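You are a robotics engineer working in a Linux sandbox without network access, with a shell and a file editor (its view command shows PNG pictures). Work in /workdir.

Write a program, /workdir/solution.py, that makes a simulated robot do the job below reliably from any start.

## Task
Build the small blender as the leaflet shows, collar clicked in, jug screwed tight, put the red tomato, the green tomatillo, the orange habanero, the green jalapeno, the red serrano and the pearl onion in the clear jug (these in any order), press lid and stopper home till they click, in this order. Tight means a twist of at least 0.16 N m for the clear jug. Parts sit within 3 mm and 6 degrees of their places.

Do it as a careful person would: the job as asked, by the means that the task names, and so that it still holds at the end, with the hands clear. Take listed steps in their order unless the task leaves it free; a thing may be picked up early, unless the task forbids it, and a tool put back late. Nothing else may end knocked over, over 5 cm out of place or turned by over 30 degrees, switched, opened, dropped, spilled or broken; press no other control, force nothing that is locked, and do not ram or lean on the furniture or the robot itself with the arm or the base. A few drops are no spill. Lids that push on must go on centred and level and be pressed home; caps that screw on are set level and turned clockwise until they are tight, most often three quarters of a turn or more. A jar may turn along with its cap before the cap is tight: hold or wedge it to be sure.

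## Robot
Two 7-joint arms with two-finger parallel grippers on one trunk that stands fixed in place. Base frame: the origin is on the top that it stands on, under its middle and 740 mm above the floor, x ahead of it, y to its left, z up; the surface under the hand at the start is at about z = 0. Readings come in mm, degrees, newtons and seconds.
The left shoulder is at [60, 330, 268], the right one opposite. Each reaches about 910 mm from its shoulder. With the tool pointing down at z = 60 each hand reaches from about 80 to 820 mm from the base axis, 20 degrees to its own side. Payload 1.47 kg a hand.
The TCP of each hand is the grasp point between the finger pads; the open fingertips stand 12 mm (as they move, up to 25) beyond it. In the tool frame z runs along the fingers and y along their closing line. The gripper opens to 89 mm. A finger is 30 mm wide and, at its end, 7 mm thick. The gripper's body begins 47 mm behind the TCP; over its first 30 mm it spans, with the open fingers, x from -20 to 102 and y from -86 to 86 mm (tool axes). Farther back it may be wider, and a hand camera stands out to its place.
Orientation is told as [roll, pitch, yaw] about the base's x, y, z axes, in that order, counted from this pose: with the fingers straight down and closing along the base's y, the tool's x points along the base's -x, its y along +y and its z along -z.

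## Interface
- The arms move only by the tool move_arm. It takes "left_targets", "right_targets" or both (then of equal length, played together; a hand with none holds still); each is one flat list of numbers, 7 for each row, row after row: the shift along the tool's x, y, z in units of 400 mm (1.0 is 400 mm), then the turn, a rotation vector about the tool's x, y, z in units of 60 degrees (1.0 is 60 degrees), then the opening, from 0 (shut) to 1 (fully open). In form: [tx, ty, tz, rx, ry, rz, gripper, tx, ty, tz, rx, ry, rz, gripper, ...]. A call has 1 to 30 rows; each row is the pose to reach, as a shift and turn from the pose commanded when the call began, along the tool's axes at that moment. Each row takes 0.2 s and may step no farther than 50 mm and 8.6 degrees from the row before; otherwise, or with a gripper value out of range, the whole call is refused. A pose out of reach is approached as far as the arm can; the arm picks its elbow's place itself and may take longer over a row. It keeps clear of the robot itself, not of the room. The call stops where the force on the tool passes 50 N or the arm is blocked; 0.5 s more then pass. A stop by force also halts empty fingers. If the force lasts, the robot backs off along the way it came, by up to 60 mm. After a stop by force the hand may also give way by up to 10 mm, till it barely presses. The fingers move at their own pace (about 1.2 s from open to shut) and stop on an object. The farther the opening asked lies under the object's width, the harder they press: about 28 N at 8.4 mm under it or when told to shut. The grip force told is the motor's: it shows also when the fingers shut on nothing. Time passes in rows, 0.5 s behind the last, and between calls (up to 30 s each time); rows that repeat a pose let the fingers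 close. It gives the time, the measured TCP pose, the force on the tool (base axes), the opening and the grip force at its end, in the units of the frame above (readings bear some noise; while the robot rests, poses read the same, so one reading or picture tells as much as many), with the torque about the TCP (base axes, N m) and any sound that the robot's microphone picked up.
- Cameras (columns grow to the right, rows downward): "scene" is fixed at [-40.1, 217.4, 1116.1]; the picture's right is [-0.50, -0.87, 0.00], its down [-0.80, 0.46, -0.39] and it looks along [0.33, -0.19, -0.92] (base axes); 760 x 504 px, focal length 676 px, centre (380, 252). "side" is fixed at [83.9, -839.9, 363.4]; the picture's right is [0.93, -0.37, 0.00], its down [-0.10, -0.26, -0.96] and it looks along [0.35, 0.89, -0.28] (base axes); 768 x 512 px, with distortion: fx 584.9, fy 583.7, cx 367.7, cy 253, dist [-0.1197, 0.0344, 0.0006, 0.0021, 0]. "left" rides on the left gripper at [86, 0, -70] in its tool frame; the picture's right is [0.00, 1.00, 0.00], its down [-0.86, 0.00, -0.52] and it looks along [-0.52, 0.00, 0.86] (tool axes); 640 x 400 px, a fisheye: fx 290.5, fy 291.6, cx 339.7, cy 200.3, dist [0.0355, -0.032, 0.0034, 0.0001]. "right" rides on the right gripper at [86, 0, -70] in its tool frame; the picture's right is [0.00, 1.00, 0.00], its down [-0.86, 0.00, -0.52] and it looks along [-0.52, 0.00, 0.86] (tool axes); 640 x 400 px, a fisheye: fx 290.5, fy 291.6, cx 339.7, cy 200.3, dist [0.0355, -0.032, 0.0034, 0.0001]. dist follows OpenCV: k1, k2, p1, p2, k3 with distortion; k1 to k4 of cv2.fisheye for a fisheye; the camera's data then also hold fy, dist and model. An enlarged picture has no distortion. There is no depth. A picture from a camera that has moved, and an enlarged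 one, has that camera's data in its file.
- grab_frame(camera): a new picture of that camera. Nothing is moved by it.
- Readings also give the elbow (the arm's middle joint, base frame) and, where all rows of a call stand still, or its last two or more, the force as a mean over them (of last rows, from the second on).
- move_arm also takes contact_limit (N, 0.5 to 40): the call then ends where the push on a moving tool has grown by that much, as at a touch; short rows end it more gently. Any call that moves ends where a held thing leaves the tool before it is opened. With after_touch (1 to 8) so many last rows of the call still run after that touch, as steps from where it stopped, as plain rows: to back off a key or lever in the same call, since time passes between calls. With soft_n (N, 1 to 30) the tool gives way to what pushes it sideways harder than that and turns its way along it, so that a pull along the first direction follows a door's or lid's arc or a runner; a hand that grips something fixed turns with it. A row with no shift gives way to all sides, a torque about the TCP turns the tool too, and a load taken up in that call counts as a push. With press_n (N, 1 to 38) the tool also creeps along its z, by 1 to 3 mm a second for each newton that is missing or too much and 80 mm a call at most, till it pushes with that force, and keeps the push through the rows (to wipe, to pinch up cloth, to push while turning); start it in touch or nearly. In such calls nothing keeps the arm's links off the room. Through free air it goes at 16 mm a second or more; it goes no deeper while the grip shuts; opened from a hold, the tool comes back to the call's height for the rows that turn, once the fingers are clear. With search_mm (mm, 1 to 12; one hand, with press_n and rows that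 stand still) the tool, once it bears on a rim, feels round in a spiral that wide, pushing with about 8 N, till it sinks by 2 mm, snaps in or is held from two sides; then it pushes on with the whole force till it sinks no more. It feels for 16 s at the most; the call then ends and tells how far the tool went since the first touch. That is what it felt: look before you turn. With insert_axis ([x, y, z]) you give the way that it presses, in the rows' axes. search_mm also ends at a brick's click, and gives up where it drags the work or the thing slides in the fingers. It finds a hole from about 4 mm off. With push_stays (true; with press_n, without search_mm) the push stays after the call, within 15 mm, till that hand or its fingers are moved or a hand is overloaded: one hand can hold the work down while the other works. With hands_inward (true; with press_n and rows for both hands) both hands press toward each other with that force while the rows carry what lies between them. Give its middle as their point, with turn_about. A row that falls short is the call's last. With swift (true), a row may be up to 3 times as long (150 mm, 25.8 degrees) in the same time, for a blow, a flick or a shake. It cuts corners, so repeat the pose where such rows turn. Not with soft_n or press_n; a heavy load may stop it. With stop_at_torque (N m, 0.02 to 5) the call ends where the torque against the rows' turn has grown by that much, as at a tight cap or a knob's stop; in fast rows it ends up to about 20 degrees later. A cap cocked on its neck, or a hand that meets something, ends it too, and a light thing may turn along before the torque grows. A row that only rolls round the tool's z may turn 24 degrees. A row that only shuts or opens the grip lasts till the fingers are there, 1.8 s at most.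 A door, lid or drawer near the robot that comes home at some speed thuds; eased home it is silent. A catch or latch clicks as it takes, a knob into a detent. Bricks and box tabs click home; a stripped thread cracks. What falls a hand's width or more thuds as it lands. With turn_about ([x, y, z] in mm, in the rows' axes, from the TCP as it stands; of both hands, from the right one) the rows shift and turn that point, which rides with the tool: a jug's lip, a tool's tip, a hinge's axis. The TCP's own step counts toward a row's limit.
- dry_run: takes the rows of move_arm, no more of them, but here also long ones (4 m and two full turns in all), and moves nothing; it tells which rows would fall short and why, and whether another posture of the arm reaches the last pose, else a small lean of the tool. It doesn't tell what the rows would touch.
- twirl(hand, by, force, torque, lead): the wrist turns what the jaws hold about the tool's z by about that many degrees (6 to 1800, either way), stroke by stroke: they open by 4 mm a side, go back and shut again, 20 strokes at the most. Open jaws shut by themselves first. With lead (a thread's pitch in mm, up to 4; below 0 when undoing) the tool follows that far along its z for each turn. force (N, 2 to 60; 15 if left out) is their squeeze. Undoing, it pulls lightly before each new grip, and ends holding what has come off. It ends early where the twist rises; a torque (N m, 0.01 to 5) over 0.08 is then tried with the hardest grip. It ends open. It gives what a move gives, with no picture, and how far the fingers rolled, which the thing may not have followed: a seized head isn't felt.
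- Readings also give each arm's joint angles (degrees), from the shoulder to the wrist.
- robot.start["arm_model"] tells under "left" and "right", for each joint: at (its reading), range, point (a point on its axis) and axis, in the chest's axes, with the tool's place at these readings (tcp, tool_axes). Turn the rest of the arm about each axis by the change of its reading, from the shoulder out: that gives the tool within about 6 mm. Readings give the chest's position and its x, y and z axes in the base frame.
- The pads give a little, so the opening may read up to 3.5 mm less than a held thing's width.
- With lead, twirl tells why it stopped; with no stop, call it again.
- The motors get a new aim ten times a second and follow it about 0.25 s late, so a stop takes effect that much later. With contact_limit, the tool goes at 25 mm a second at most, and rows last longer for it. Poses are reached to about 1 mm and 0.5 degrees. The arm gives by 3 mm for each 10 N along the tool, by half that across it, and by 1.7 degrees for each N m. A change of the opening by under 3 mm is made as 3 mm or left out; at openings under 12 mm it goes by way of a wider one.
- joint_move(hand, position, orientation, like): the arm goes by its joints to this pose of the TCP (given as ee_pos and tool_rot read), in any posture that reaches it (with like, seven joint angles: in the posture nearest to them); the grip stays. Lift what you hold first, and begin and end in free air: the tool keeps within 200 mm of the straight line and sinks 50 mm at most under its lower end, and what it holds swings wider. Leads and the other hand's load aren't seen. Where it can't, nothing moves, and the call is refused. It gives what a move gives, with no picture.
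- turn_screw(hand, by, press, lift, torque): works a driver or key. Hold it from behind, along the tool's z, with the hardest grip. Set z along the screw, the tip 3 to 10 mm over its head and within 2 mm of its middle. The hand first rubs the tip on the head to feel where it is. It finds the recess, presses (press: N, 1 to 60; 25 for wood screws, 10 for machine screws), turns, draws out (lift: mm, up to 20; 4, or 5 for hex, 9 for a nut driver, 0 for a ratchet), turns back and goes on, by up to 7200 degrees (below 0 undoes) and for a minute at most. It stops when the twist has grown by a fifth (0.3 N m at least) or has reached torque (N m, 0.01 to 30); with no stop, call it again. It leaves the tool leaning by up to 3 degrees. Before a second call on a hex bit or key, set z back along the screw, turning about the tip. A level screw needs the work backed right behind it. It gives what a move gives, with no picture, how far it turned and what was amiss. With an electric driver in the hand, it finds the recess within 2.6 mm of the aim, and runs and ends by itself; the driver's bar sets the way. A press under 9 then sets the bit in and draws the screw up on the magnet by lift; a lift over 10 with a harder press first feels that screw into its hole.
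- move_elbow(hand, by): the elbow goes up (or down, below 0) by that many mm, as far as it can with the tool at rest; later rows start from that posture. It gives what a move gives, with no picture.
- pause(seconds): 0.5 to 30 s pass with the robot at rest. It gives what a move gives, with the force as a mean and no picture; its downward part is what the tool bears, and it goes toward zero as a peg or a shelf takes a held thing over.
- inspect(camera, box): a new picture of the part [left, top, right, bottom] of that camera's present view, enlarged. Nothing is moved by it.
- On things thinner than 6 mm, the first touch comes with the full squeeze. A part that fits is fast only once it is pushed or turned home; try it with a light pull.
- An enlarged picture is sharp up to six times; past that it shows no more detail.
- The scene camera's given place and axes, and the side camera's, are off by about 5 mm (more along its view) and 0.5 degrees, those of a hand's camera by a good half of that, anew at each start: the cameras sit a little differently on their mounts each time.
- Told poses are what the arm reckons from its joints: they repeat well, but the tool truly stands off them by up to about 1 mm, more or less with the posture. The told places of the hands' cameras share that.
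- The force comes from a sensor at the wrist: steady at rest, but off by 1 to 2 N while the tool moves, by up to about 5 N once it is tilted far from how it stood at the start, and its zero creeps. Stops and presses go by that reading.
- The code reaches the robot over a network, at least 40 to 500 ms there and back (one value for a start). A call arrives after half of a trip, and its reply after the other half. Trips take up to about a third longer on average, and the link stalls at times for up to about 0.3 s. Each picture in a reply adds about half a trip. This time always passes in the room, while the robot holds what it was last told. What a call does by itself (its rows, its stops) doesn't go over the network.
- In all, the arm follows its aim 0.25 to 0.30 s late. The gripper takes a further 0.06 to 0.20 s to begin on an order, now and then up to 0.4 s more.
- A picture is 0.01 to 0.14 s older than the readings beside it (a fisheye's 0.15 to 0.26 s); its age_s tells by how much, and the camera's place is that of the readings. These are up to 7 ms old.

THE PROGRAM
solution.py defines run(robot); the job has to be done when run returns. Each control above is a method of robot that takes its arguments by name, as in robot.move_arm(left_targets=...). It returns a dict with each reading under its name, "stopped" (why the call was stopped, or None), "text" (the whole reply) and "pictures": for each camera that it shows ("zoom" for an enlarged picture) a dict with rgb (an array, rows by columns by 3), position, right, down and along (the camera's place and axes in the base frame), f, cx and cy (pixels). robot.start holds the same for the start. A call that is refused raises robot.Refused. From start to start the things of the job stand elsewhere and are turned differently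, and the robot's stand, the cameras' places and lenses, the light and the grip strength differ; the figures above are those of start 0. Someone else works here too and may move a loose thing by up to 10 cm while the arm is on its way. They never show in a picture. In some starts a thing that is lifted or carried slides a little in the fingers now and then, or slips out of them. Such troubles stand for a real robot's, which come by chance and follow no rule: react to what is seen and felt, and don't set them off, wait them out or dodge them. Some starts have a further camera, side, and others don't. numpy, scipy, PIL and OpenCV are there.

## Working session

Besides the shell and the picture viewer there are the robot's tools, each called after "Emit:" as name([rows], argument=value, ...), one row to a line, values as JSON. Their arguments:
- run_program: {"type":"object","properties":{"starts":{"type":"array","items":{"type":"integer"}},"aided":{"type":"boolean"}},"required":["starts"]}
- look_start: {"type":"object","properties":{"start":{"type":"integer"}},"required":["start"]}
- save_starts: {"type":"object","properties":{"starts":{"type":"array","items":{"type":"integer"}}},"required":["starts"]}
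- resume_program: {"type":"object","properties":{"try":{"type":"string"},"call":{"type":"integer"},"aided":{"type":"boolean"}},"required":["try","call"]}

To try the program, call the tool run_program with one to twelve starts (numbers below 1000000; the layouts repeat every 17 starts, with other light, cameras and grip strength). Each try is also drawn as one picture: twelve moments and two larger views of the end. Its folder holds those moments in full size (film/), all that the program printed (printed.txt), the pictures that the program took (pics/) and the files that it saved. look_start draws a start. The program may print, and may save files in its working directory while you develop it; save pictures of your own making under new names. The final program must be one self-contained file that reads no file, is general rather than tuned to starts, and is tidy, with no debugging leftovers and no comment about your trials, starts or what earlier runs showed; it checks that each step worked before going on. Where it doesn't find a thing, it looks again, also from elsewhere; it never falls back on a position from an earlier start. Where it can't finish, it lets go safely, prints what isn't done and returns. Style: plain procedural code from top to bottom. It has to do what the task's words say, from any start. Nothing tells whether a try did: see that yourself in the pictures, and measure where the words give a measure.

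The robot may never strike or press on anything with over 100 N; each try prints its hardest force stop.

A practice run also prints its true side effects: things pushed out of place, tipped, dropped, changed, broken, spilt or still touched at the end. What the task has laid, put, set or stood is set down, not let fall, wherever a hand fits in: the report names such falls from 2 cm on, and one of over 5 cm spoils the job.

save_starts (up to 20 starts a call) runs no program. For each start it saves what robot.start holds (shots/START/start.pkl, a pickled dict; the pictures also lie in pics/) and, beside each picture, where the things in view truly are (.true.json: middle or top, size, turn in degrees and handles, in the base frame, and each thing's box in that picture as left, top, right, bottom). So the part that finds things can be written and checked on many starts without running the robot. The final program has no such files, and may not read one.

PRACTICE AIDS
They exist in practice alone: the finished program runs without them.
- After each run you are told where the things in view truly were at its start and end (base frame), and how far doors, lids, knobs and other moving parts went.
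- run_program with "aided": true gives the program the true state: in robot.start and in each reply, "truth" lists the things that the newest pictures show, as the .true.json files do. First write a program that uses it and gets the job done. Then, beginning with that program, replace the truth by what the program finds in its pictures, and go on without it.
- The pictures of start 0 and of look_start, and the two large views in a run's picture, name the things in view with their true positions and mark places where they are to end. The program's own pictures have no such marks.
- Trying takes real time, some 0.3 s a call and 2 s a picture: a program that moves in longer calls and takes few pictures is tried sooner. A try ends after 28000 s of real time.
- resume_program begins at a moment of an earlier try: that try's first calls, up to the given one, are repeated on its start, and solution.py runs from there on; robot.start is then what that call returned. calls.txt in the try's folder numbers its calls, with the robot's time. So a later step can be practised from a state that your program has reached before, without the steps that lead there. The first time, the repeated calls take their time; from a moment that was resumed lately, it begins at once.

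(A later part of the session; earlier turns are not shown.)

Emit:
run_program(starts=[5,24,25,28,29,43,48,0,27,35,1,3], aided=true)

```text
start 5: the program ran to its end; ended at 686 s after 405 calls; force stops 0; side effects: none; picture: runs/045_start5/film.png
truly, at the start (base frame, mm): teal motor unit middle [304.0, -250.0, 52.0], turned -42.0 degrees; steel rotor middle [273.0, 5.0, 27.0], turned -134.0 degrees; red gasket middle [238.0, 80.0, 18.0], turned -90.0 degrees; black jug collar middle [405.0, 126.0, 18.0], turned -93.0 degrees; clear jug middle [330.0, 233.0, 45.0], turned -174.0 degrees; red tomato middle [370.0, -463.0, 26.0], turned 123.0 degrees; mini jug top [353.0, 191.0, 56.0], turned -174.0 degrees; green tomatillo middle [362.0, -535.0, 23.0], turned 123.0 degrees; orange habanero middle [439.0, -471.0, 23.0], turned 123.0 degrees; green jalapeno middle [519.0, -479.0, 16.0], turned -178.0 degrees; red serrano middle [512.0, -550.0, 14.0], turned 162.0 degrees; pearl onion middle [431.0, -541.0, 24.0], turned 83.0 degrees; teal jug lid middle [385.0, -649.0, 22.0], turned -97.0 degrees; black lid stopper middle [516.0, -644.0, 20.0], turned -97.0 degrees; window handle middle [729.0, -593.0, 534.0], turned to 0.0 degrees (shut 0.0, open 90.0); grey prep board middle [453.0, -581.0, 4.0], turned -97.0 degrees
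truly, at the end (base frame, mm): teal motor unit middle [304.0, -250.0, 52.0], turned -42.0 degrees; steel rotor middle [273.0, 4.0, 27.0], turned -134.0 degrees; red gasket middle [244.0, 77.0, 18.0], turned -86.0 degrees; black jug collar middle [405.0, 125.0, 18.0], turned -93.0 degrees; clear jug middle [329.0, 232.0, 45.0], turned -174.0 degrees; red tomato middle [370.0, -461.0, 26.0], turned 124.0 degrees; mini jug top [353.0, 190.0, 56.0], turned -174.0 degrees; green tomatillo middle [362.0, -532.0, 23.0], turned 124.0 degrees; orange habanero middle [439.0, -471.0, 23.0], turned 122.0 degrees; green jalapeno middle [519.0, -479.0, 16.0], turned -178.0 degrees; red serrano middle [512.0, -550.0, 14.0], turned 162.0 degrees; pearl onion middle [432.0, -540.0, 24.0], turned 83.0 degrees; teal jug lid middle [385.0, -649.0, 22.0], turned -97.0 degrees; black lid stopper middle [517.0, -644.0, 20.0], turned -97.0 degrees; window handle middle [729.0, -593.0, 534.0], turned to 0.0 degrees (shut 0.0, open 90.0); grey prep board middle [453.0, -581.0, 4.0], turned -97.0 degrees
truly, parts that move: window handle turns from 0 (shut) to 90 (open) degrees: 0 at the start, 0 to 0 on the way, 0 at the end

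start 24: the program ran to its end; ended at 619 s after 399 calls; force stops 0; side effects: none; picture: runs/045_start24/film.png
truly, at the start (base frame, mm): teal motor unit middle [361.0, -157.0, 52.0], turned -131.0 degrees; steel rotor middle [430.0, 58.0, 27.0], turned 115.0 degrees; red gasket middle [288.0, 130.0, 18.0], turned -90.0 degrees; black jug collar middle [211.0, 105.0, 14.0], turned 91.0 degrees; clear jug middle [395.0, 293.0, 43.0], turned 77.0 degrees; red tomato middle [312.0, -646.0, 26.0], turned -127.0 degrees; mini jug top [348.0, 282.0, 50.0], turned 77.0 degrees; green tomatillo middle [383.0, -630.0, 23.0], turned -127.0 degrees; orange habanero middle [297.0, -578.0, 23.0], turned -128.0 degrees; green jalapeno middle [278.0, -500.0, 16.0], turned -69.0 degrees; red serrano middle [348.0, -483.0, 14.0], turned -88.0 degrees; pearl onion middle [366.0, -562.0, 24.0], turned -167.0 degrees; teal jug lid middle [482.0, -571.0, 22.0], turned 13.0 degrees; black lid stopper middle [435.0, -448.0, 20.0], turned 13.0 degrees; blender leaflet middle [625.0, -120.0, 133.0], turned -90.0 degrees; yellow prep board middle [370.0, 145.0, 10.0], turned -90.0 degrees
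truly, at the end (base frame, mm): teal motor unit middle [361.0, -157.0, 52.0], turned -131.0 degrees; steel rotor middle [430.0, 58.0, 27.0], turned 115.0 degrees; red gasket middle [293.0, 124.0, 18.0], turned -74.0 degrees; black jug collar middle [211.0, 105.0, 14.0], turned 92.0 degrees; clear jug middle [395.0, 294.0, 43.0], turned 77.0 degrees; red tomato middle [318.0, -639.0, 26.0], turned -125.0 degrees; mini jug top [348.0, 283.0, 51.0], turned 77.0 degrees; green tomatillo middle [386.0, -629.0, 23.0], turned -128.0 degrees; orange habanero middle [298.0, -576.0, 23.0], turned -127.0 degrees; green jalapeno middle [279.0, -501.0, 16.0], turned -69.0 degrees; red serrano middle [349.0, -483.0, 14.0], turned -88.0 degrees; pearl onion middle [366.0, -561.0, 24.0], turned -167.0 degrees; teal jug lid middle [484.0, -571.0, 22.0], turned 13.0 degrees; black lid stopper middle [435.0, -449.0, 20.0], turned 13.0 degrees; striped tortilla cloth middle [330.0, 408.0, 18.0], its own corners [[436.0, 372.0, 4.0], [385.0, 452.0, 7.0], [282.0, 381.0, 8.0], [368.0, 404.0, 22.0]], 19% lying open; grey prep board middle [397.0, -529.0, 4.0], turned 13.0 degrees

start 25: the program ran to its end; ended at 648 s after 413 calls; force stops 0; side effects: salsa tomatillo was dropped, not set down; picture: runs/045_start25/film.png
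truly, at the start (base frame, mm): teal motor unit middle [328.0, -173.0, 52.0], turned -68.0 degrees; steel rotor middle [203.0, 158.0, 27.0], turned 20.0 degrees; red gasket middle [230.0, 78.0, 18.0], turned -89.0 degrees; black jug collar middle [232.0, 1.0, 18.0], turned -89.0 degrees; clear jug middle [430.0, 152.0, 44.0], turned 176.0 degrees; red tomato middle [268.0, -441.0, 26.0], turned 106.0 degrees; mini jug top [448.0, 107.0, 50.0], turned 176.0 degrees; green tomatillo middle [239.0, -507.0, 23.0], turned 106.0 degrees; orange habanero middle [332.0, -469.0, 23.0], turned 106.0 degrees; green jalapeno middle [406.0, -500.0, 16.0], turned 164.0 degrees; red serrano middle [379.0, -566.0, 14.0], turned 145.0 degrees; pearl onion middle [304.0, -534.0, 24.0], turned 66.0 degrees; teal jug lid middle [228.0, -622.0, 22.0], turned -114.0 degrees; black lid stopper middle [355.0, -657.0, 20.0], turned -114.0 degrees; blender leaflet middle [560.0, -163.0, 133.0], turned -89.0 degrees; yellow prep board middle [312.0, 94.0, 10.0], turned -89.0 degrees
truly, at the end (base frame, mm): teal motor unit middle [328.0, -173.0, 52.0], turned -68.0 degrees; steel rotor middle [202.0, 158.0, 27.0], turned 20.0 degrees; red gasket middle [234.0, 74.0, 18.0], turned -85.0 degrees; black jug collar middle [230.0, 1.0, 18.0], turned -89.0 degrees; clear jug middle [429.0, 152.0, 44.0], turned 175.0 degrees; red tomato middle [268.0, -443.0, 26.0], turned 107.0 degrees; mini jug top [447.0, 106.0, 50.0], turned 175.0 degrees; green tomatillo middle [250.0, -503.0, 23.0], turned 138.0 degrees; orange habanero middle [333.0, -471.0, 23.0], turned 102.0 degrees; green jalapeno middle [406.0, -501.0, 16.0], turned 164.0 degrees; red serrano middle [379.0, -567.0, 14.0], turned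 145.0 degrees; pearl onion middle [306.0, -535.0, 24.0], turned 66.0 degrees; teal jug lid middle [228.0, -623.0, 22.0], turned -114.0 degrees; black lid stopper middle [355.0, -657.0, 20.0], turned -114.0 degrees; grey prep board middle [313.0, -578.0, 4.0], turned -114.0 degrees; striped tortilla cloth middle [280.0, 358.0, 18.0], its own corners [[386.0, 322.0, 4.0], [335.0, 402.0, 7.0], [232.0, 331.0, 8.0], [318.0, 354.0, 22.0]], 19% lying open

start 28: the program ran to its end; ended at 639 s after 410 calls; force stops 0; side effects: none; picture: runs/045_start28/film.png
truly, at the start (base frame, mm): teal motor unit middle [408.0, -264.0, 52.0], turned -68.0 degrees; steel rotor middle [334.0, 159.0, 27.0], turned -43.0 degrees; red gasket middle [282.0, 48.0, 18.0], turned -97.0 degrees; black jug collar middle [451.0, -57.0, 18.0], turned 40.0 degrees; clear jug middle [524.0, 161.0, 43.0], turned -20.0 degrees; red tomato middle [217.0, -726.0, 26.0], turned -112.0 degrees; mini jug top [519.0, 209.0, 50.0], turned -20.0 degrees; green tomatillo middle [280.0, -692.0, 23.0], turned -112.0 degrees; orange habanero middle [184.0, -665.0, 23.0], turned -112.0 degrees; green jalapeno middle [145.0, -595.0, 16.0], turned -54.0 degrees; red serrano middle [207.0, -560.0, 14.0], turned -73.0 degrees; pearl onion middle [246.0, -631.0, 24.0], turned -152.0 degrees; teal jug lid middle [361.0, -608.0, 22.0], turned 28.0 degrees; black lid stopper middle [282.0, -503.0, 20.0], turned 28.0 degrees; yellow prep board middle [365.0, 53.0, 10.0], turned -97.0 degrees; blender leaflet middle [630.0, -230.0, 133.0], turned -91.0 degrees
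truly, at the end (base frame, mm): teal motor unit middle [408.0, -264.0, 52.0], turned -68.0 degrees; steel rotor middle [333.0, 157.0, 27.0], turned -43.0 degrees; red gasket middle [284.0, 43.0, 18.0], turned -91.0 degrees; black jug collar middle [451.0, -58.0, 18.0], turned 41.0 degrees; clear jug middle [522.0, 160.0, 43.0], turned -20.0 degrees; red tomato middle [218.0, -728.0, 26.0], turned -112.0 degrees; mini jug top [517.0, 208.0, 50.0], turned -20.0 degrees; green tomatillo middle [282.0, -693.0, 23.0], turned -111.0 degrees; orange habanero middle [184.0, -669.0, 23.0], turned -113.0 degrees; green jalapeno middle [146.0, -597.0, 16.0], turned -54.0 degrees; red serrano middle [208.0, -562.0, 14.0], turned -73.0 degrees; pearl onion middle [247.0, -631.0, 24.0], turned -152.0 degrees; teal jug lid middle [361.0, -610.0, 22.0], turned 28.0 degrees; black lid stopper middle [282.0, -505.0, 20.0], turned 28.0 degrees; grey prep board middle [267.0, -593.0, 4.0], turned 28.0 degrees; striped tortilla cloth middle [330.0, 308.0, 18.0], its own corners [[436.0, 272.0, 4.0], [384.0, 352.0, 7.0], [282.0, 281.0, 8.0], [367.0, 304.0, 22.0]], 19% lying open

start 29: the program ran to its end; ended at 542 s after 337 calls; force stops 0; side effects: none; picture: runs/045_start29/film.png
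truly, at the start (base frame, mm): teal motor unit middle [399.0, 74.0, 52.0], turned -54.0 degrees; steel rotor middle [248.0, 439.0, 27.0], turned 28.0 degrees; red gasket middle [274.0, 331.0, 18.0], turned -87.0 degrees; black jug collar middle [236.0, 241.0, 18.0], turned 31.0 degrees; clear jug middle [510.0, 398.0, 41.0], turned 15.0 degrees; red tomato middle [445.0, -402.0, 26.0], turned -36.0 degrees; mini jug top [478.0, 435.0, 50.0], turned 15.0 degrees; green tomatillo middle [427.0, -332.0, 23.0], turned -36.0 degrees; orange habanero middle [377.0, -419.0, 23.0], turned -36.0 degrees; green jalapeno middle [300.0, -440.0, 16.0], turned 22.0 degrees; red serrano middle [281.0, -370.0, 14.0], turned 3.0 degrees; pearl onion middle [360.0, -351.0, 24.0], turned -76.0 degrees; teal jug lid middle [366.0, -234.0, 22.0], turned 104.0 degrees; black lid stopper middle [244.0, -284.0, 20.0], turned 104.0 degrees; grey prep board middle [325.0, -321.0, 4.0], turned 104.0 degrees; yellow prep board middle [355.0, 350.0, 10.0], turned -87.0 degrees
truly, at the end (base frame, mm): 
truly, parts that move: window handle turns from 0 (shut) to 90 (open) degrees: 0 at the start, 0 to 0 on the way, 0 at the end

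start 43: the program ran to its end; ended at 558 s after 372 calls; force stops 0; side effects: mini gasket on the floor; picture: runs/045_start43/film.png
truly, at the start (base frame, mm): teal motor unit middle [302.0, -227.0, 52.0], turned -120.0 degrees; steel rotor middle [401.0, 39.0, 27.0], turned -14.0 degrees; red gasket middle [273.0, 50.0, 18.0], turned -89.0 degrees; black jug collar middle [275.0, -27.0, 18.0], turned -89.0 degrees; clear jug middle [352.0, 157.0, 44.0], turned -1.0 degrees; red tomato middle [426.0, -612.0, 26.0], turned 0.0 degrees; mini jug top [331.0, 201.0, 50.0], turned -1.0 degrees; green tomatillo middle [371.0, -566.0, 23.0], turned 0.0 degrees; orange habanero middle [382.0, -665.0, 23.0], turned 0.0 degrees; green jalapeno middle [331.0, -728.0, 16.0], turned 58.0 degrees; red serrano middle [275.0, -683.0, 14.0], turned 39.0 degrees; pearl onion middle [327.0, -620.0, 24.0], turned -40.0 degrees; teal jug lid middle [263.0, -522.0, 22.0], turned 140.0 degrees; black lid stopper middle [195.0, -635.0, 20.0], turned 140.0 degrees; yellow prep board middle [355.0, 67.0, 10.0], turned -89.0 degrees; blender leaflet middle [604.0, -240.0, 133.0], turned -91.0 degrees
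truly, at the end (base frame, mm): teal motor unit middle [302.0, -227.0, 52.0], turned -120.0 degrees; steel rotor middle [404.0, 38.0, 27.0], turned -13.0 degrees; red gasket middle [-2855.0, 867.0, -738.0], turned 51.0 degrees; black jug collar middle [280.0, -29.0, 18.0], turned -88.0 degrees; clear jug middle [354.0, 156.0, 45.0], turned -1.0 degrees; red tomato middle [427.0, -609.0, 26.0], turned 3.0 degrees; mini jug top [333.0, 200.0, 51.0], turned -1.0 degrees; green tomatillo middle [369.0, -567.0, 23.0], turned 5.0 degrees; orange habanero middle [383.0, -663.0, 23.0], turned 4.0 degrees; green jalapeno middle [331.0, -728.0, 16.0], turned 58.0 degrees; red serrano middle [275.0, -683.0, 14.0], turned 39.0 degrees; pearl onion middle [327.0, -621.0, 24.0], turned -40.0 degrees; teal jug lid middle [263.0, -523.0, 22.0], turned 140.0 degrees; black lid stopper middle [195.0, -635.0, 20.0], turned 140.0 degrees; grey prep board middle [282.0, -617.0, 4.0], turned 140.0 degrees; striped tortilla cloth middle [330.0, 308.0, 18.0], its own corners [[436.0, 272.0, 4.0], [385.0, 352.0, 7.0], [282.0, 281.0, 8.0], [368.0, 304.0, 22.0]], 19% lying open
The gasket slipped out of the hand.

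start 48: the program ran to its end; ended at 777 s after 402 calls; force stops 0; side effects: none; picture: runs/045_start48/film.png
truly, at the start (base frame, mm): teal motor unit middle [413.0, 60.0, 52.0], turned -78.0 degrees; steel rotor middle [366.0, 248.0, 28.0], turned -94.0 degrees; red gasket middle [289.0, 325.0, 18.0], turned -94.0 degrees; black jug collar middle [208.0, 241.0, 14.0], turned -144.0 degrees; clear jug middle [476.0, 392.0, 44.0], turned -66.0 degrees; red tomato middle [355.0, -380.0, 26.0], turned -75.0 degrees; mini jug top [507.0, 429.0, 50.0], turned -66.0 degrees; green tomatillo middle [385.0, -315.0, 23.0], turned -75.0 degrees; orange habanero middle [292.0, -351.0, 23.0], turned -75.0 degrees; green jalapeno middle [218.0, -318.0, 16.0], turned -17.0 degrees; red serrano middle [247.0, -253.0, 14.0], turned -36.0 degrees; pearl onion middle [321.0, -287.0, 24.0], turned -115.0 degrees; teal jug lid middle [399.0, -200.0, 22.0], turned 65.0 degrees; black lid stopper middle [273.0, -163.0, 20.0], turned 65.0 degrees; yellow prep board middle [372.0, 334.0, 10.0], turned -94.0 degrees; blender leaflet middle [625.0, 80.0, 133.0], turned -90.0 degrees
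truly, at the end (base frame, mm): teal motor unit middle [413.0, 60.0, 52.0], turned -78.0 degrees; steel rotor middle [360.0, 248.0, 28.0], turned -94.0 degrees; red gasket middle [291.0, 322.0, 18.0], turned -90.0 degrees; black jug collar middle [206.0, 243.0, 15.0], turned -141.0 degrees; clear jug middle [471.0, 390.0, 45.0], turned -66.0 degrees; red tomato middle [356.0, -377.0, 26.0], turned -77.0 degrees; mini jug top [502.0, 428.0, 51.0], turned -66.0 degrees; green tomatillo middle [383.0, -314.0, 23.0], turned -80.0 degrees; orange habanero middle [290.0, -351.0, 23.0], turned -78.0 degrees; green jalapeno middle [219.0, -318.0, 16.0], turned -17.0 degrees; red serrano middle [248.0, -253.0, 14.0], turned -36.0 degrees; pearl onion middle [320.0, -288.0, 24.0], turned -115.0 degrees; teal jug lid middle [399.0, -199.0, 22.0], turned 65.0 degrees; black lid stopper middle [273.0, -163.0, 20.0], turned 65.0 degrees; grey prep board middle [313.0, -242.0, 4.0], turned 65.0 degrees

start 0: the program ran to its end; ended at 507 s after 310 calls; force stops 0; side effects: none; picture: runs/045_start0/film.png
truly, at the start (base frame, mm): teal motor unit middle [314.0, 85.0, 52.0], turned -72.0 degrees; steel rotor middle [447.0, 267.0, 27.0], turned 71.0 degrees; red gasket middle [288.0, 330.0, 18.0], turned -90.0 degrees; black jug collar middle [202.0, 312.0, 14.0], turned 176.0 degrees; clear jug middle [427.0, 469.0, 44.0], turned 42.0 degrees; red tomato middle [246.0, -355.0, 26.0], turned -123.0 degrees; mini jug top [382.0, 487.0, 50.0], turned 42.0 degrees; green tomatillo middle [314.0, -333.0, 23.0], turned -123.0 degrees; orange habanero middle [224.0, -289.0, 23.0], turned -123.0 degrees; green jalapeno middle [199.0, -213.0, 16.0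], turned -64.0 degrees; red serrano middle [267.0, -190.0, 14.0], turned -83.0 degrees; pearl onion middle [292.0, -267.0, 24.0], turned -162.0 degrees; teal jug lid middle [409.0, -266.0, 22.0], turned 17.0 degrees; black lid stopper middle [350.0, -148.0, 20.0], turned 18.0 degrees; yellow prep board middle [370.0, 345.0, 10.0], turned -90.0 degrees; blender leaflet middle [620.0, 102.0, 133.0], turned -88.0 degrees
truly, at the end (base frame, mm): teal motor unit middle [314.0, 85.0, 52.0], turned -72.0 degrees; steel rotor middle [446.0, 267.0, 27.0], turned 71.0 degrees; red gasket middle [281.0, 309.0, 16.0], turned 7.0 degrees; black jug collar middle [202.0, 312.0, 14.0], turned 176.0 degrees; clear jug middle [426.0, 470.0, 44.0], turned 42.0 degrees; red tomato middle [244.0, -354.0, 26.0], turned -129.0 degrees; mini jug top [381.0, 488.0, 51.0], turned 42.0 degrees; green tomatillo middle [314.0, -335.0, 23.0], turned -129.0 degrees; orange habanero middle [227.0, -291.0, 23.0], turned -134.0 degrees; green jalapeno middle [200.0, -212.0, 16.0], turned -64.0 degrees; red serrano middle [268.0, -189.0, 14.0], turned -83.0 degrees; pearl onion middle [291.0, -265.0, 24.0], turned -162.0 degrees; teal jug lid middle [409.0, -265.0, 22.0], turned 18.0 degrees; black lid stopper middle [351.0, -147.0, 20.0], turned 18.0 degrees; grey prep board middle [320.0, -231.0, 4.0], turned 18.0 degrees
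The gasket slipped out of the hand.

start 27: the program ran to its end; ended at 639 s after 380 calls; force stops 0; side effects: none; picture: runs/045_start27/film.png
truly, at the start (base frame, mm): teal motor unit middle [400.0, -191.0, 52.0], turned 171.0 degrees; steel rotor middle [419.0, 71.0, 27.0], turned 109.0 degrees; red gasket middle [275.0, 120.0, 18.0], turned -88.0 degrees; black jug collar middle [278.0, 43.0, 18.0], turned -88.0 degrees; clear jug middle [436.0, 217.0, 44.0], turned -82.0 degrees; red tomato middle [304.0, -624.0, 26.0], turned -143.0 degrees; mini jug top [476.0, 245.0, 50.0], turned -82.0 degrees; green tomatillo middle [376.0, -627.0, 23.0], turned -143.0 degrees; orange habanero middle [307.0, -554.0, 23.0], turned -143.0 degrees; green jalapeno middle [310.0, -474.0, 16.0], turned -84.0 degrees; red serrano middle [381.0, -476.0, 14.0], turned -104.0 degrees; pearl onion middle [378.0, -557.0, 24.0], turned 177.0 degrees; teal jug lid middle [488.0, -596.0, 22.0], turned -3.0 degrees; black lid stopper middle [474.0, -465.0, 20.0], turned -3.0 degrees; blender leaflet middle [614.0, -122.0, 133.0], turned -89.0 degrees; yellow prep board middle [356.0, 138.0, 10.0], turned -88.0 degrees
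truly, at the end (base frame, mm): teal motor unit middle [400.0, -191.0, 52.0], turned 171.0 degrees; steel rotor middle [419.0, 72.0, 27.0], turned 109.0 degrees; red gasket middle [282.0, 111.0, 18.0], turned -68.0 degrees; black jug collar middle [278.0, 44.0, 18.0], turned -88.0 degrees; clear jug middle [436.0, 217.0, 45.0], turned -83.0 degrees; red tomato middle [304.0, -627.0, 26.0], turned -147.0 degrees; mini jug top [477.0, 245.0, 51.0], turned -83.0 degrees; green tomatillo middle [378.0, -626.0, 23.0], turned -147.0 degrees; orange habanero middle [309.0, -550.0, 23.0], turned -142.0 degrees; green jalapeno middle [310.0, -474.0, 16.0], turned -84.0 degrees; red serrano middle [381.0, -476.0, 14.0], turned -104.0 degrees; pearl onion middle [378.0, -556.0, 24.0], turned 178.0 degrees; teal jug lid middle [488.0, -596.0, 22.0], turned -3.0 degrees; black lid stopper middle [474.0, -465.0, 20.0], turned -3.0 degrees; striped tortilla cloth middle [330.0, 408.0, 18.0], its own corners [[436.0, 372.0, 4.0], [384.0, 452.0, 7.0], [282.0, 381.0, 8.0], [367.0, 404.0, 22.0]], 19% lying open; grey prep board middle [416.0, -533.0, 4.0], turned -3.0 degrees

start 35: the program ran to its end; ended at 644 s after 394 calls; force stops 0; side effects: none; picture: runs/045_start35/film.png
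truly, at the start (base frame, mm): teal motor unit middle [402.0, -177.0, 52.0], turned 10.0 degrees; steel rotor middle [468.0, 57.0, 27.0], turned 179.0 degrees; red gasket middle [295.0, 72.0, 18.0], turned -89.0 degrees; black jug collar middle [203.0, 32.0, 10.0], turned -56.0 degrees; clear jug middle [456.0, 194.0, 44.0], turned -78.0 degrees; red tomato middle [264.0, -424.0, 26.0], turned 103.0 degrees; mini jug top [494.0, 225.0, 50.0], turned -78.0 degrees; green tomatillo middle [232.0, -489.0, 23.0], turned 103.0 degrees; orange habanero middle [326.0, -456.0, 23.0], turned 103.0 degrees; green jalapeno middle [398.0, -491.0, 16.0], turned 161.0 degrees; red serrano middle [367.0, -555.0, 14.0], turned 142.0 degrees; pearl onion middle [295.0, -519.0, 24.0], turned 63.0 degrees; teal jug lid middle [214.0, -603.0, 22.0], turned -117.0 degrees; black lid stopper middle [339.0, -644.0, 20.0], turned -117.0 degrees; blender leaflet middle [630.0, -158.0, 133.0], turned -90.0 degrees; yellow prep board middle [376.0, 88.0, 10.0], turned -89.0 degrees
truly, at the end (base frame, mm): teal motor unit middle [402.0, -177.0, 52.0], turned 10.0 degrees; steel rotor middle [468.0, 58.0, 27.0], turned 179.0 degrees; red gasket middle [301.0, 64.0, 18.0], turned -68.0 degrees; black jug collar middle [203.0, 32.0, 10.0], turned -56.0 degrees; clear jug middle [457.0, 194.0, 45.0], turned -78.0 degrees; red tomato middle [265.0, -425.0, 26.0], turned 101.0 degrees; mini jug top [495.0, 224.0, 51.0], turned -78.0 degrees; green tomatillo middle [222.0, -484.0, 25.0], turned 91.0 degrees; orange habanero middle [319.0, -468.0, 21.0], turned 134.0 degrees; green jalapeno middle [399.0, -491.0, 16.0], turned 161.0 degrees; red serrano middle [368.0, -556.0, 14.0], turned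 142.0 degrees; pearl onion middle [297.0, -519.0, 24.0], turned 63.0 degrees; teal jug lid middle [214.0, -604.0, 22.0], turned -117.0 degrees; black lid stopper middle [339.0, -645.0, 20.0], turned -117.0 degrees; grey prep board middle [302.0, -564.0, 4.0], turned -117.0 degrees; striped tortilla cloth middle [330.0, 358.0, 18.0], its own corners [[436.0, 322.0, 4.0], [385.0, 402.0, 7.0], [282.0, 331.0, 8.0], [368.0, 354.0, 22.0]], 19% lying open

start 1: the program ran to its end; ended at 688 s after 398 calls; force stops 0; side effects: none; picture: runs/045_start1/film.png
truly, at the start (base frame, mm): teal motor unit middle [402.0, -176.0, 52.0], turned 10.0 degrees; steel rotor middle [468.0, 58.0, 27.0], turned 179.0 degrees; red gasket middle [295.0, 72.0, 18.0], turned -89.0 degrees; black jug collar middle [203.0, 32.0, 10.0], turned -56.0 degrees; clear jug middle [456.0, 194.0, 44.0], turned -78.0 degrees; red tomato middle [264.0, -424.0, 26.0], turned 103.0 degrees; mini jug top [494.0, 225.0, 50.0], turned -78.0 degrees; green tomatillo middle [232.0, -488.0, 23.0], turned 103.0 degrees; orange habanero middle [326.0, -455.0, 23.0], turned 103.0 degrees; green jalapeno middle [399.0, -491.0, 16.0], turned 161.0 degrees; red serrano middle [368.0, -555.0, 14.0], turned 142.0 degrees; pearl onion middle [295.0, -519.0, 24.0], turned 63.0 degrees; teal jug lid middle [214.0, -603.0, 22.0], turned -117.0 degrees; black lid stopper middle [339.0, -644.0, 20.0], turned -117.0 degrees; blender leaflet middle [630.0, -158.0, 133.0], turned -90.0 degrees; yellow prep board middle [376.0, 88.0, 10.0], turned -89.0 degrees
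truly, at the end (base frame, mm): teal motor unit middle [402.0, -176.0, 52.0], turned 10.0 degrees; steel rotor middle [468.0, 58.0, 27.0], turned 179.0 degrees; red gasket middle [300.0, 70.0, 18.0], turned -83.0 degrees; black jug collar middle [203.0, 32.0, 10.0], turned -56.0 degrees; clear jug middle [457.0, 194.0, 45.0], turned -78.0 degrees; red tomato middle [267.0, -424.0, 26.0], turned 104.0 degrees; mini jug top [495.0, 225.0, 51.0], turned -78.0 degrees; green tomatillo middle [234.0, -491.0, 23.0], turned 104.0 degrees; orange habanero middle [324.0, -455.0, 23.0], turned 102.0 degrees; green jalapeno middle [399.0, -491.0, 16.0], turned 161.0 degrees; red serrano middle [368.0, -555.0, 14.0], turned 142.0 degrees; pearl onion middle [299.0, -519.0, 24.0], turned 63.0 degrees; teal jug lid middle [214.0, -603.0, 22.0], turned -117.0 degrees; black lid stopper middle [339.0, -644.0, 20.0], turned -117.0 degrees; grey prep board middle [302.0, -564.0, 4.0], turned -117.0 degrees; striped tortilla cloth middle [330.0, 358.0, 18.0], its own corners [[436.0, 322.0, 4.0], [384.0, 402.0, 7.0], [282.0, 331.0, 8.0], [367.0, 354.0, 22.0]], 19% lying open

start 3: the program ran to its end; ended at 798 s after 406 calls; force stops 0; side effects: none; picture: runs/045_start3/film.png
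truly, at the start (base frame, mm): teal motor unit middle [318.0, -246.0, 52.0], turned 13.0 degrees; steel rotor middle [378.0, -38.0, 28.0], turned -88.0 degrees; red gasket middle [294.0, 31.0, 18.0], turned -88.0 degrees; black jug collar middle [476.0, -44.0, 18.0], turned -79.0 degrees; clear jug middle [330.0, 157.0, 44.0], turned 159.0 degrees; red tomato middle [248.0, -745.0, 26.0], turned -95.0 degrees; mini jug top [335.0, 108.0, 50.0], turned 159.0 degrees; green tomatillo middle [299.0, -694.0, 23.0], turned -95.0 degrees; orange habanero middle [199.0, -696.0, 23.0], turned -95.0 degrees; green jalapeno middle [140.0, -641.0, 16.0], turned -36.0 degrees; red serrano middle [189.0, -589.0, 14.0], turned -55.0 degrees; pearl onion middle [248.0, -646.0, 24.0], turned -134.0 degrees; teal jug lid middle [350.0, -590.0, 22.0], turned 45.0 degrees; black lid stopper middle [244.0, -513.0, 20.0], turned 46.0 degrees; yellow prep board middle [376.0, 48.0, 10.0], turned -88.0 degrees; grey prep board middle [255.0, -601.0, 4.0], turned 46.0 degrees
truly, at the end (base frame, mm): teal motor unit middle [318.0, -246.0, 52.0], turned 13.0 degrees; steel rotor middle [378.0, -38.0, 28.0], turned -88.0 degrees; red gasket middle [297.0, 23.0, 18.0], turned -70.0 degrees; black jug collar middle [477.0, -44.0, 18.0], turned -79.0 degrees; clear jug middle [330.0, 157.0, 44.0], turned 159.0 degrees; red tomato middle [246.0, -746.0, 26.0], turned -95.0 degrees; mini jug top [335.0, 109.0, 51.0], turned 159.0 degrees; green tomatillo middle [300.0, -694.0, 23.0], turned -93.0 degrees; orange habanero middle [197.0, -695.0, 23.0], turned -97.0 degrees; green jalapeno middle [141.0, -642.0, 16.0], turned -36.0 degrees; red serrano middle [190.0, -589.0, 14.0], turned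 -55.0 degrees; pearl onion middle [249.0, -647.0, 24.0], turned -133.0 degrees; teal jug lid middle [351.0, -590.0, 22.0], turned 46.0 degrees; black lid stopper middle [244.0, -513.0, 20.0], turned 46.0 degrees; grey prep board middle [255.0, -601.0, 4.0], turned 46.0 degrees; striped tortilla cloth middle [330.0, 308.0, 18.0], its own corners [[436.0, 272.0, 4.0], [385.0, 352.0, 7.0], [282.0, 281.0, 8.0], [368.0, 304.0, 22.0]], 19% lying open
```

```bash
cd /workdir && for s in 5 24 25 28 29 43 48 0 27 35 1 3; do echo "#### $s"; grep -E "====|gripped gasket|DRIFT gasket|SLIPPED|carried gasket|take gasket|left the tool|NO WAY" runs/045_start$s/log.txt | sed -n '1,/deep 0/p' | cut -c1-170; done
```

```text
#### 5
==== gasket [28, 12, 3, 3, -3]
    29       gripped gasket w=5.3 f=26.5 rel [ -9.8 -21.4  21.9]
    32 take gasket right: True w=5.3 f=26.2 TRUE gasket [239.0, 78.0, 144.0] yaw -88.0 tilt 2 z [141.0, 148.0]
       carried gasket w=5.3 f=27.1
==== gasket [28, 12, 3, 1, -3]
    78       gripped gasket w=5.9 f=26.9 rel [ -9.8 -20.8  21. ]
    82 take gasket right: True w=5.9 f=27.1 TRUE gasket [241.0, 78.0, 143.0] yaw -87.0 tilt 2 z [141.0, 146.0]
       carried gasket w=5.9 f=27.1
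==== gasket [45, 15, 0, -1.5, 0]
   137       gripped gasket w=4.4 f=26.2 rel [-12.4  21.2  21.8]
   140 take gasket left: True w=4.4 f=26.0 TRUE gasket [242.0, 78.0, 144.0] yaw -86.0 tilt 0 z [142.0, 146.0]
       carried gasket w=4.4 f=25.8
==== gasket [45, 15, 0, -3, 0]
   195       gripped gasket w=4.4 f=25.6 rel [-12.1  21.3  20.8]
   198 take gasket left: True w=4.4 f=25.6 TRUE gasket [242.0, 77.0, 143.0] yaw -88.0 tilt 1 z [140.0, 145.0]
       carried gasket w=4.4 f=26.2
==== deep 0
#### 24
==== gasket [28, 12, 3, 3, -3]
    29       gripped gasket w=5.5 f=26.8 rel [-12.3 -21.8  22.5]
    32 take gasket right: True w=5.5 f=26.2 TRUE gasket [288.0, 127.0, 142.0] yaw -83.0 tilt 0 z [140.0, 145.0]
       carried gasket w=5.3 f=26.6
==== gasket [28, 12, 3, 1, -3]
    73       gripped gasket w=6.4 f=27.2 rel [ -9.4 -21.2  21.4]
    76 take gasket right: True w=6.4 f=27.2 TRUE gasket [291.0, 125.0, 143.0] yaw -79.0 tilt 1 z [141.0, 146.0]
       carried gasket w=6.4 f=27.5
==== gasket [45, 15, 0, -1.5, 0]
   114       gripped gasket w=5.5 f=27.2 rel [-13.  -22.   20.7]
   117 take gasket right: True w=5.5 f=27.2 TRUE gasket [291.0, 124.0, 144.0] yaw -75.0 tilt 3 z [141.0, 147.0]
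       carried gasket w=5.5 f=26.8
==== gasket [45, 15, 0, -3, 0]
   165       gripped gasket w=6.0 f=27.5 rel [-11.  -21.4  20.3]
   168 take gasket right: True w=6.0 f=26.4 TRUE gasket [292.0, 123.0, 144.0] yaw -73.0 tilt 2 z [141.0, 147.0]
       carried gasket w=6.0 f=27.0
==== deep 0
#### 25
==== gasket [28, 12, 3, 3, -3]
    25       gripped gasket w=4.8 f=26.0 rel [-10.8 -21.   22.5]
    29 take gasket right: True w=4.8 f=25.5 TRUE gasket [231.0, 75.0, 143.0] yaw -87.0 tilt 1 z [141.0, 146.0]
       carried gasket w=4.8 f=26.5
==== gasket [28, 12, 3, 1, -3]
    74       gripped gasket w=6.4 f=27.5 rel [ -9.5 -20.5  21.1]
    77 take gasket right: True w=6.4 f=27.4 TRUE gasket [231.0, 74.0, 143.0] yaw -86.0 tilt 2 z [141.0, 146.0]
       carried gasket w=6.4 f=27.2
==== gasket [45, 15, 0, -1.5, 0]
   130       gripped gasket w=4.4 f=26.3 rel [-12.5  20.5  22. ]
   133 take gasket left: True w=4.4 f=25.8 TRUE gasket [233.0, 76.0, 143.0] yaw -85.0 tilt 0 z [141.0, 145.0]
       carried gasket w=4.4 f=26.1
==== gasket [45, 15, 0, -3, 0]
   186       gripped gasket w=4.4 f=25.7 rel [-12.5  20.5  22.3]
   189 take gasket left: True w=4.4 f=26.0 TRUE gasket [232.0, 75.0, 142.0] yaw -85.0 tilt 0 z [140.0, 145.0]
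       carried gasket w=4.4 f=25.6
==== deep 0
#### 28
==== gasket [28, 12, 3, 3, -3]
    24       gripped gasket w=4.8 f=26.4 rel [-10.8 -21.6  22.8]
    28 take gasket right: True w=4.8 f=25.8 TRUE gasket [282.0, 46.0, 144.0] yaw -94.0 tilt 2 z [141.0, 147.0]
       carried gasket w=4.8 f=25.9
==== gasket [28, 12, 3, 1, -3]
    72       gripped gasket w=6.4 f=27.5 rel [ -9.  -21.1  20.9]
    75 take gasket right: True w=6.4 f=27.3 TRUE gasket [284.0, 44.0, 144.0] yaw -93.0 tilt 1 z [141.0, 147.0]
       carried gasket w=6.4 f=27.2
==== gasket [45, 15, 0, -1.5, 0]
   120       gripped gasket w=4.4 f=25.6 rel [-12.8  20.8  22.3]
   123 take gasket left: True w=4.4 f=25.9 TRUE gasket [284.0, 42.0, 142.0] yaw -92.0 tilt 0 z [140.0, 144.0]
       carried gasket w=4.4 f=26.0
==== gasket [45, 15, 0, -3, 0]
   166       gripped gasket w=4.4 f=25.3 rel [-12.8  20.6  21. ]
   169 take gasket left: True w=4.4 f=26.3 TRUE gasket [285.0, 43.0, 142.0] yaw -93.0 tilt 0 z [140.0, 144.0]
       carried gasket w=4.4 f=26.0
==== deep 0
#### 29
==== gasket [28, 12, 3, 3, -3]
    29       gripped gasket w=4.5 f=26.6 rel [-11.8 -20.6  23.6]
    32 take gasket right: True w=4.5 f=25.7 TRUE gasket [274.0, 328.0, 143.0] yaw -86.0 tilt 1 z [140.0, 145.0]
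       carried gasket w=4.5 f=25.5
==== gasket [28, 12, 3, 1, -3]
    77       gripped gasket w=4.8 f=26.4 rel [-11.4 -20.3  22.9]
    80 take gasket right: True w=4.8 f=26.6 TRUE gasket [276.0, 326.0, 141.0] yaw -87.0 tilt 0 z [139.0, 144.0]
      [joint_move t=93.6 stop=stopped (right hand): the held thing left the tool; the commanded pose reach=False heard=thud]
SLIPPED gasket
==== gasket [45, 15, 0, -1.5, 0]
==== gasket [45, 15, 0, -3, 0]
==== deep 0
#### 43
==== gasket [28, 12, 3, 3, -3]
    26       gripped gasket w=4.5 f=26.3 rel [-11.4  21.   23.8]
    29 take gasket right: True w=4.5 f=26.0 TRUE gasket [272.0, 47.0, 142.0] yaw -89.0 tilt 0 z [140.0, 144.0]
       carried gasket w=4.5 f=26.1
==== gasket [28, 12, 3, 1, -3]
    70       gripped gasket w=4.8 f=26.5 rel [-10.2  20.5  22.4]
    74 take gasket right: True w=4.8 f=26.5 TRUE gasket [270.0, 47.0, 143.0] yaw -88.0 tilt 0 z [141.0, 145.0]
       carried gasket w=4.8 f=26.3
    87       DRIFT gasket joint_move swing right z=400 by [-1.7  0.7  4.7] w=4.5 f=25.7
==== gasket [45, 15, 0, -1.5, 0]
   113       gripped gasket w=4.8 f=26.3 rel [-12.6  20.3  21.9]
   116 take gasket right: True w=4.8 f=25.7 TRUE gasket [270.0, 48.0, 143.0] yaw -91.0 tilt 1 z [141.0, 146.0]
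   127       DRIFT gasket joint_move swing right z=398 by [0.4 0.2 2.6] w=4.5 f=25.8
       carried gasket w=4.5 f=25.8
      [joint_move t=129.8 stop=stopped (right hand): the held thing left the tool; the commanded pose reach=False heard=thud]
   130       DRIFT gasket joint_move swing right z=396 by [-251.9 -506.3  401.4] w=0.0 f=22.8
==== gasket [45, 15, 0, -3, 0]
==== deep 0
#### 48
==== gasket [28, 12, 3, 3, -3]
    38       gripped gasket w=4.5 f=26.0 rel [-11.4 -21.2  24.1]
    42 take gasket right: True w=4.5 f=25.7 TRUE gasket [289.0, 323.0, 142.0] yaw -93.0 tilt 0 z [140.0, 144.0]
       carried gasket w=4.5 f=25.0
==== gasket [28, 12, 3, 1, -3]
    91       gripped gasket w=5.2 f=26.0 rel [ -9.4 -20.9  22.5]
    94 take gasket right: True w=5.2 f=27.1 TRUE gasket [289.0, 324.0, 143.0] yaw -94.0 tilt 1 z [140.0, 145.0]
       carried gasket w=5.2 f=26.8
==== gasket [45, 15, 0, -1.5, 0]
   146       gripped gasket w=5.5 f=26.4 rel [-12.6 -20.7  20.3]
   150 take gasket right: True w=5.5 f=26.5 TRUE gasket [290.0, 323.0, 144.0] yaw -91.0 tilt 3 z [141.0, 147.0]
       carried gasket w=5.5 f=26.2
==== gasket [45, 15, 0, -3, 0]
   205       gripped gasket w=6.0 f=27.5 rel [-10.8 -20.4  19.5]
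   208 take gasket right: True w=6.0 f=27.3 TRUE gasket [290.0, 322.0, 144.0] yaw -91.0 tilt 2 z [141.0, 146.0]
       carried gasket w=6.0 f=26.7
==== deep 0
#### 0
==== gasket [28, 12, 3, 3, -3]
    25       gripped gasket w=4.5 f=26.0 rel [-12.4 -20.8  24.7]
    28 take gasket right: True w=4.5 f=26.1 TRUE gasket [289.0, 327.0, 141.0] yaw -90.0 tilt 0 z [139.0, 143.0]
       carried gasket w=4.5 f=25.6
      [joint_move t=43.2 stop=stopped (right hand): the held thing left the tool; the commanded pose reach=False heard=thud]
    43       DRIFT gasket joint_move swing right z=400 by [-142.6    1.2  327.7] w=0.0 f=23.1
==== gasket [28, 12, 3, 1, -3]
==== gasket [45, 15, 0, -1.5, 0]
==== gasket [45, 15, 0, -3, 0]
==== deep 0
#### 27
==== gasket [28, 12, 3, 3, -3]
    27       gripped gasket w=5.1 f=26.0 rel [-11.8 -21.9  22.2]
    31 take gasket right: True w=4.8 f=26.4 TRUE gasket [276.0, 116.0, 142.0] yaw -76.0 tilt 5 z [137.0, 147.0]
    40       DRIFT gasket move_arm  z=340 by [-1.9  0.4  0.8] w=4.8 f=26.3
       carried gasket w=4.5 f=25.9
==== gasket [28, 12, 3, 1, -3]
    76 take gasket right: False w=14.1 f=0.3 TRUE gasket [278.0, 114.0, 18.0] yaw -73.0 tilt 0 z [16.0, 20.0]
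==== gasket [45, 15, 0, -1.5, 0]
   102       gripped gasket w=5.8 f=26.6 rel [-12.5 -21.8  21.2]
   105 take gasket right: True w=5.8 f=26.6 TRUE gasket [278.0, 113.0, 144.0] yaw -73.0 tilt 3 z [141.0, 147.0]
       carried gasket w=5.8 f=26.7
==== gasket [45, 15, 0, -3, 0]
   155       gripped gasket w=5.8 f=26.5 rel [-11.5 -22.2  20.3]
   158 take gasket right: True w=5.8 f=27.2 TRUE gasket [280.0, 111.0, 144.0] yaw -68.0 tilt 3 z [141.0, 148.0]
       carried gasket w=5.8 f=26.6
==== deep 0
#### 35
==== gasket [28, 12, 3, 3, -3]
    24       gripped gasket w=5.1 f=27.0 rel [-13.1 -21.1  22.7]
    27 take gasket right: True w=5.1 f=26.7 TRUE gasket [295.0, 68.0, 143.0] yaw -82.0 tilt 1 z [141.0, 146.0]
       carried gasket w=4.8 f=26.3
    42       DRIFT gasket joint_move swing right z=400 by [-1.8  0.2  1.2] w=4.8 f=26.0
==== gasket [28, 12, 3, 1, -3]
    74       gripped gasket w=6.1 f=27.4 rel [ -9.5 -20.9  21. ]
    78 take gasket right: True w=6.1 f=26.8 TRUE gasket [295.0, 68.0, 142.0] yaw -77.0 tilt 2 z [139.0, 145.0]
       carried gasket w=5.5 f=27.0
    94       DRIFT gasket joint_move swing right z=400 by [-2.   0.2 -0.5] w=5.5 f=26.6
==== gasket [45, 15, 0, -1.5, 0]
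   128       gripped gasket w=4.4 f=26.4 rel [-13.2 -20.9  21.9]
   131 take gasket right: True w=4.4 f=25.9 TRUE gasket [298.0, 65.0, 143.0] yaw -69.0 tilt 0 z [141.0, 145.0]
       carried gasket w=4.4 f=25.8
==== gasket [45, 15, 0, -3, 0]
   177       gripped gasket w=4.8 f=25.9 rel [-11.8 -20.4  20.2]
   180 take gasket right: True w=4.8 f=25.7 TRUE gasket [299.0, 64.0, 143.0] yaw -68.0 tilt 1 z [140.0, 146.0]
       carried gasket w=4.8 f=26.3
==== deep 0
#### 1
==== gasket [28, 12, 3, 3, -3]
    30       gripped gasket w=5.7 f=26.7 rel [-11.2 -20.7  22.7]
    34 take gasket right: True w=5.7 f=26.9 TRUE gasket [295.0, 68.0, 143.0] yaw -84.0 tilt 0 z [141.0, 145.0]
       carried gasket w=5.7 f=26.1
==== gasket [28, 12, 3, 1, -3]
    79       gripped gasket w=6.0 f=26.7 rel [ -9.3 -20.   21. ]
    82 take gasket right: True w=6.0 f=27.7 TRUE gasket [296.0, 68.0, 144.0] yaw -83.0 tilt 2 z [141.0, 147.0]
       carried gasket w=6.0 f=27.1
==== gasket [45, 15, 0, -1.5, 0]
   126       gripped gasket w=5.7 f=26.5 rel [-12.  -20.4  20.7]
   130 take gasket right: True w=5.7 f=26.2 TRUE gasket [297.0, 69.0, 145.0] yaw -83.0 tilt 3 z [142.0, 148.0]
       carried gasket w=5.7 f=26.6
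==== gasket [45, 15, 0, -3, 0]
   176       gripped gasket w=6.0 f=27.0 rel [-11.  -20.7  19.9]
   179 take gasket right: True w=6.0 f=26.3 TRUE gasket [298.0, 68.0, 144.0] yaw -83.0 tilt 2 z [141.0, 147.0]
       carried gasket w=6.0 f=27.0
==== deep 0
#### 3
==== gasket [28, 12, 3, 3, -3]
    29       gripped gasket w=5.8 f=27.1 rel [-12.2 -20.4  22.9]
    33 take gasket right: True w=5.8 f=26.2 TRUE gasket [294.0, 28.0, 144.0] yaw -84.0 tilt 0 z [142.0, 146.0]
       carried gasket w=5.8 f=26.8
==== gasket [28, 12, 3, 1, -3]
    90       gripped gasket w=6.5 f=27.5 rel [ -8.5 -20.   20.9]
    94 take gasket right: True w=6.5 f=27.7 TRUE gasket [296.0, 27.0, 144.0] yaw -83.0 tilt 2 z [141.0, 147.0]
       carried gasket w=6.5 f=27.3
==== gasket [45, 15, 0, -1.5, 0]
   146       gripped gasket w=5.0 f=26.6 rel [-12.7 -20.9  20.1]
   150 take gasket right: True w=5.0 f=26.5 TRUE gasket [297.0, 23.0, 144.0] yaw -72.0 tilt 2 z [142.0, 147.0]
       carried gasket w=5.0 f=26.6
==== gasket [45, 15, 0, -3, 0]
   210       gripped gasket w=4.3 f=25.9 rel [-12.1 -20.8  20.9]
   214 take gasket right: True w=4.3 f=26.3 TRUE gasket [297.0, 22.0, 143.0] yaw -70.0 tilt 1 z [140.0, 146.0]
       carried gasket w=4.3 f=26.3
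==== deep 0
```

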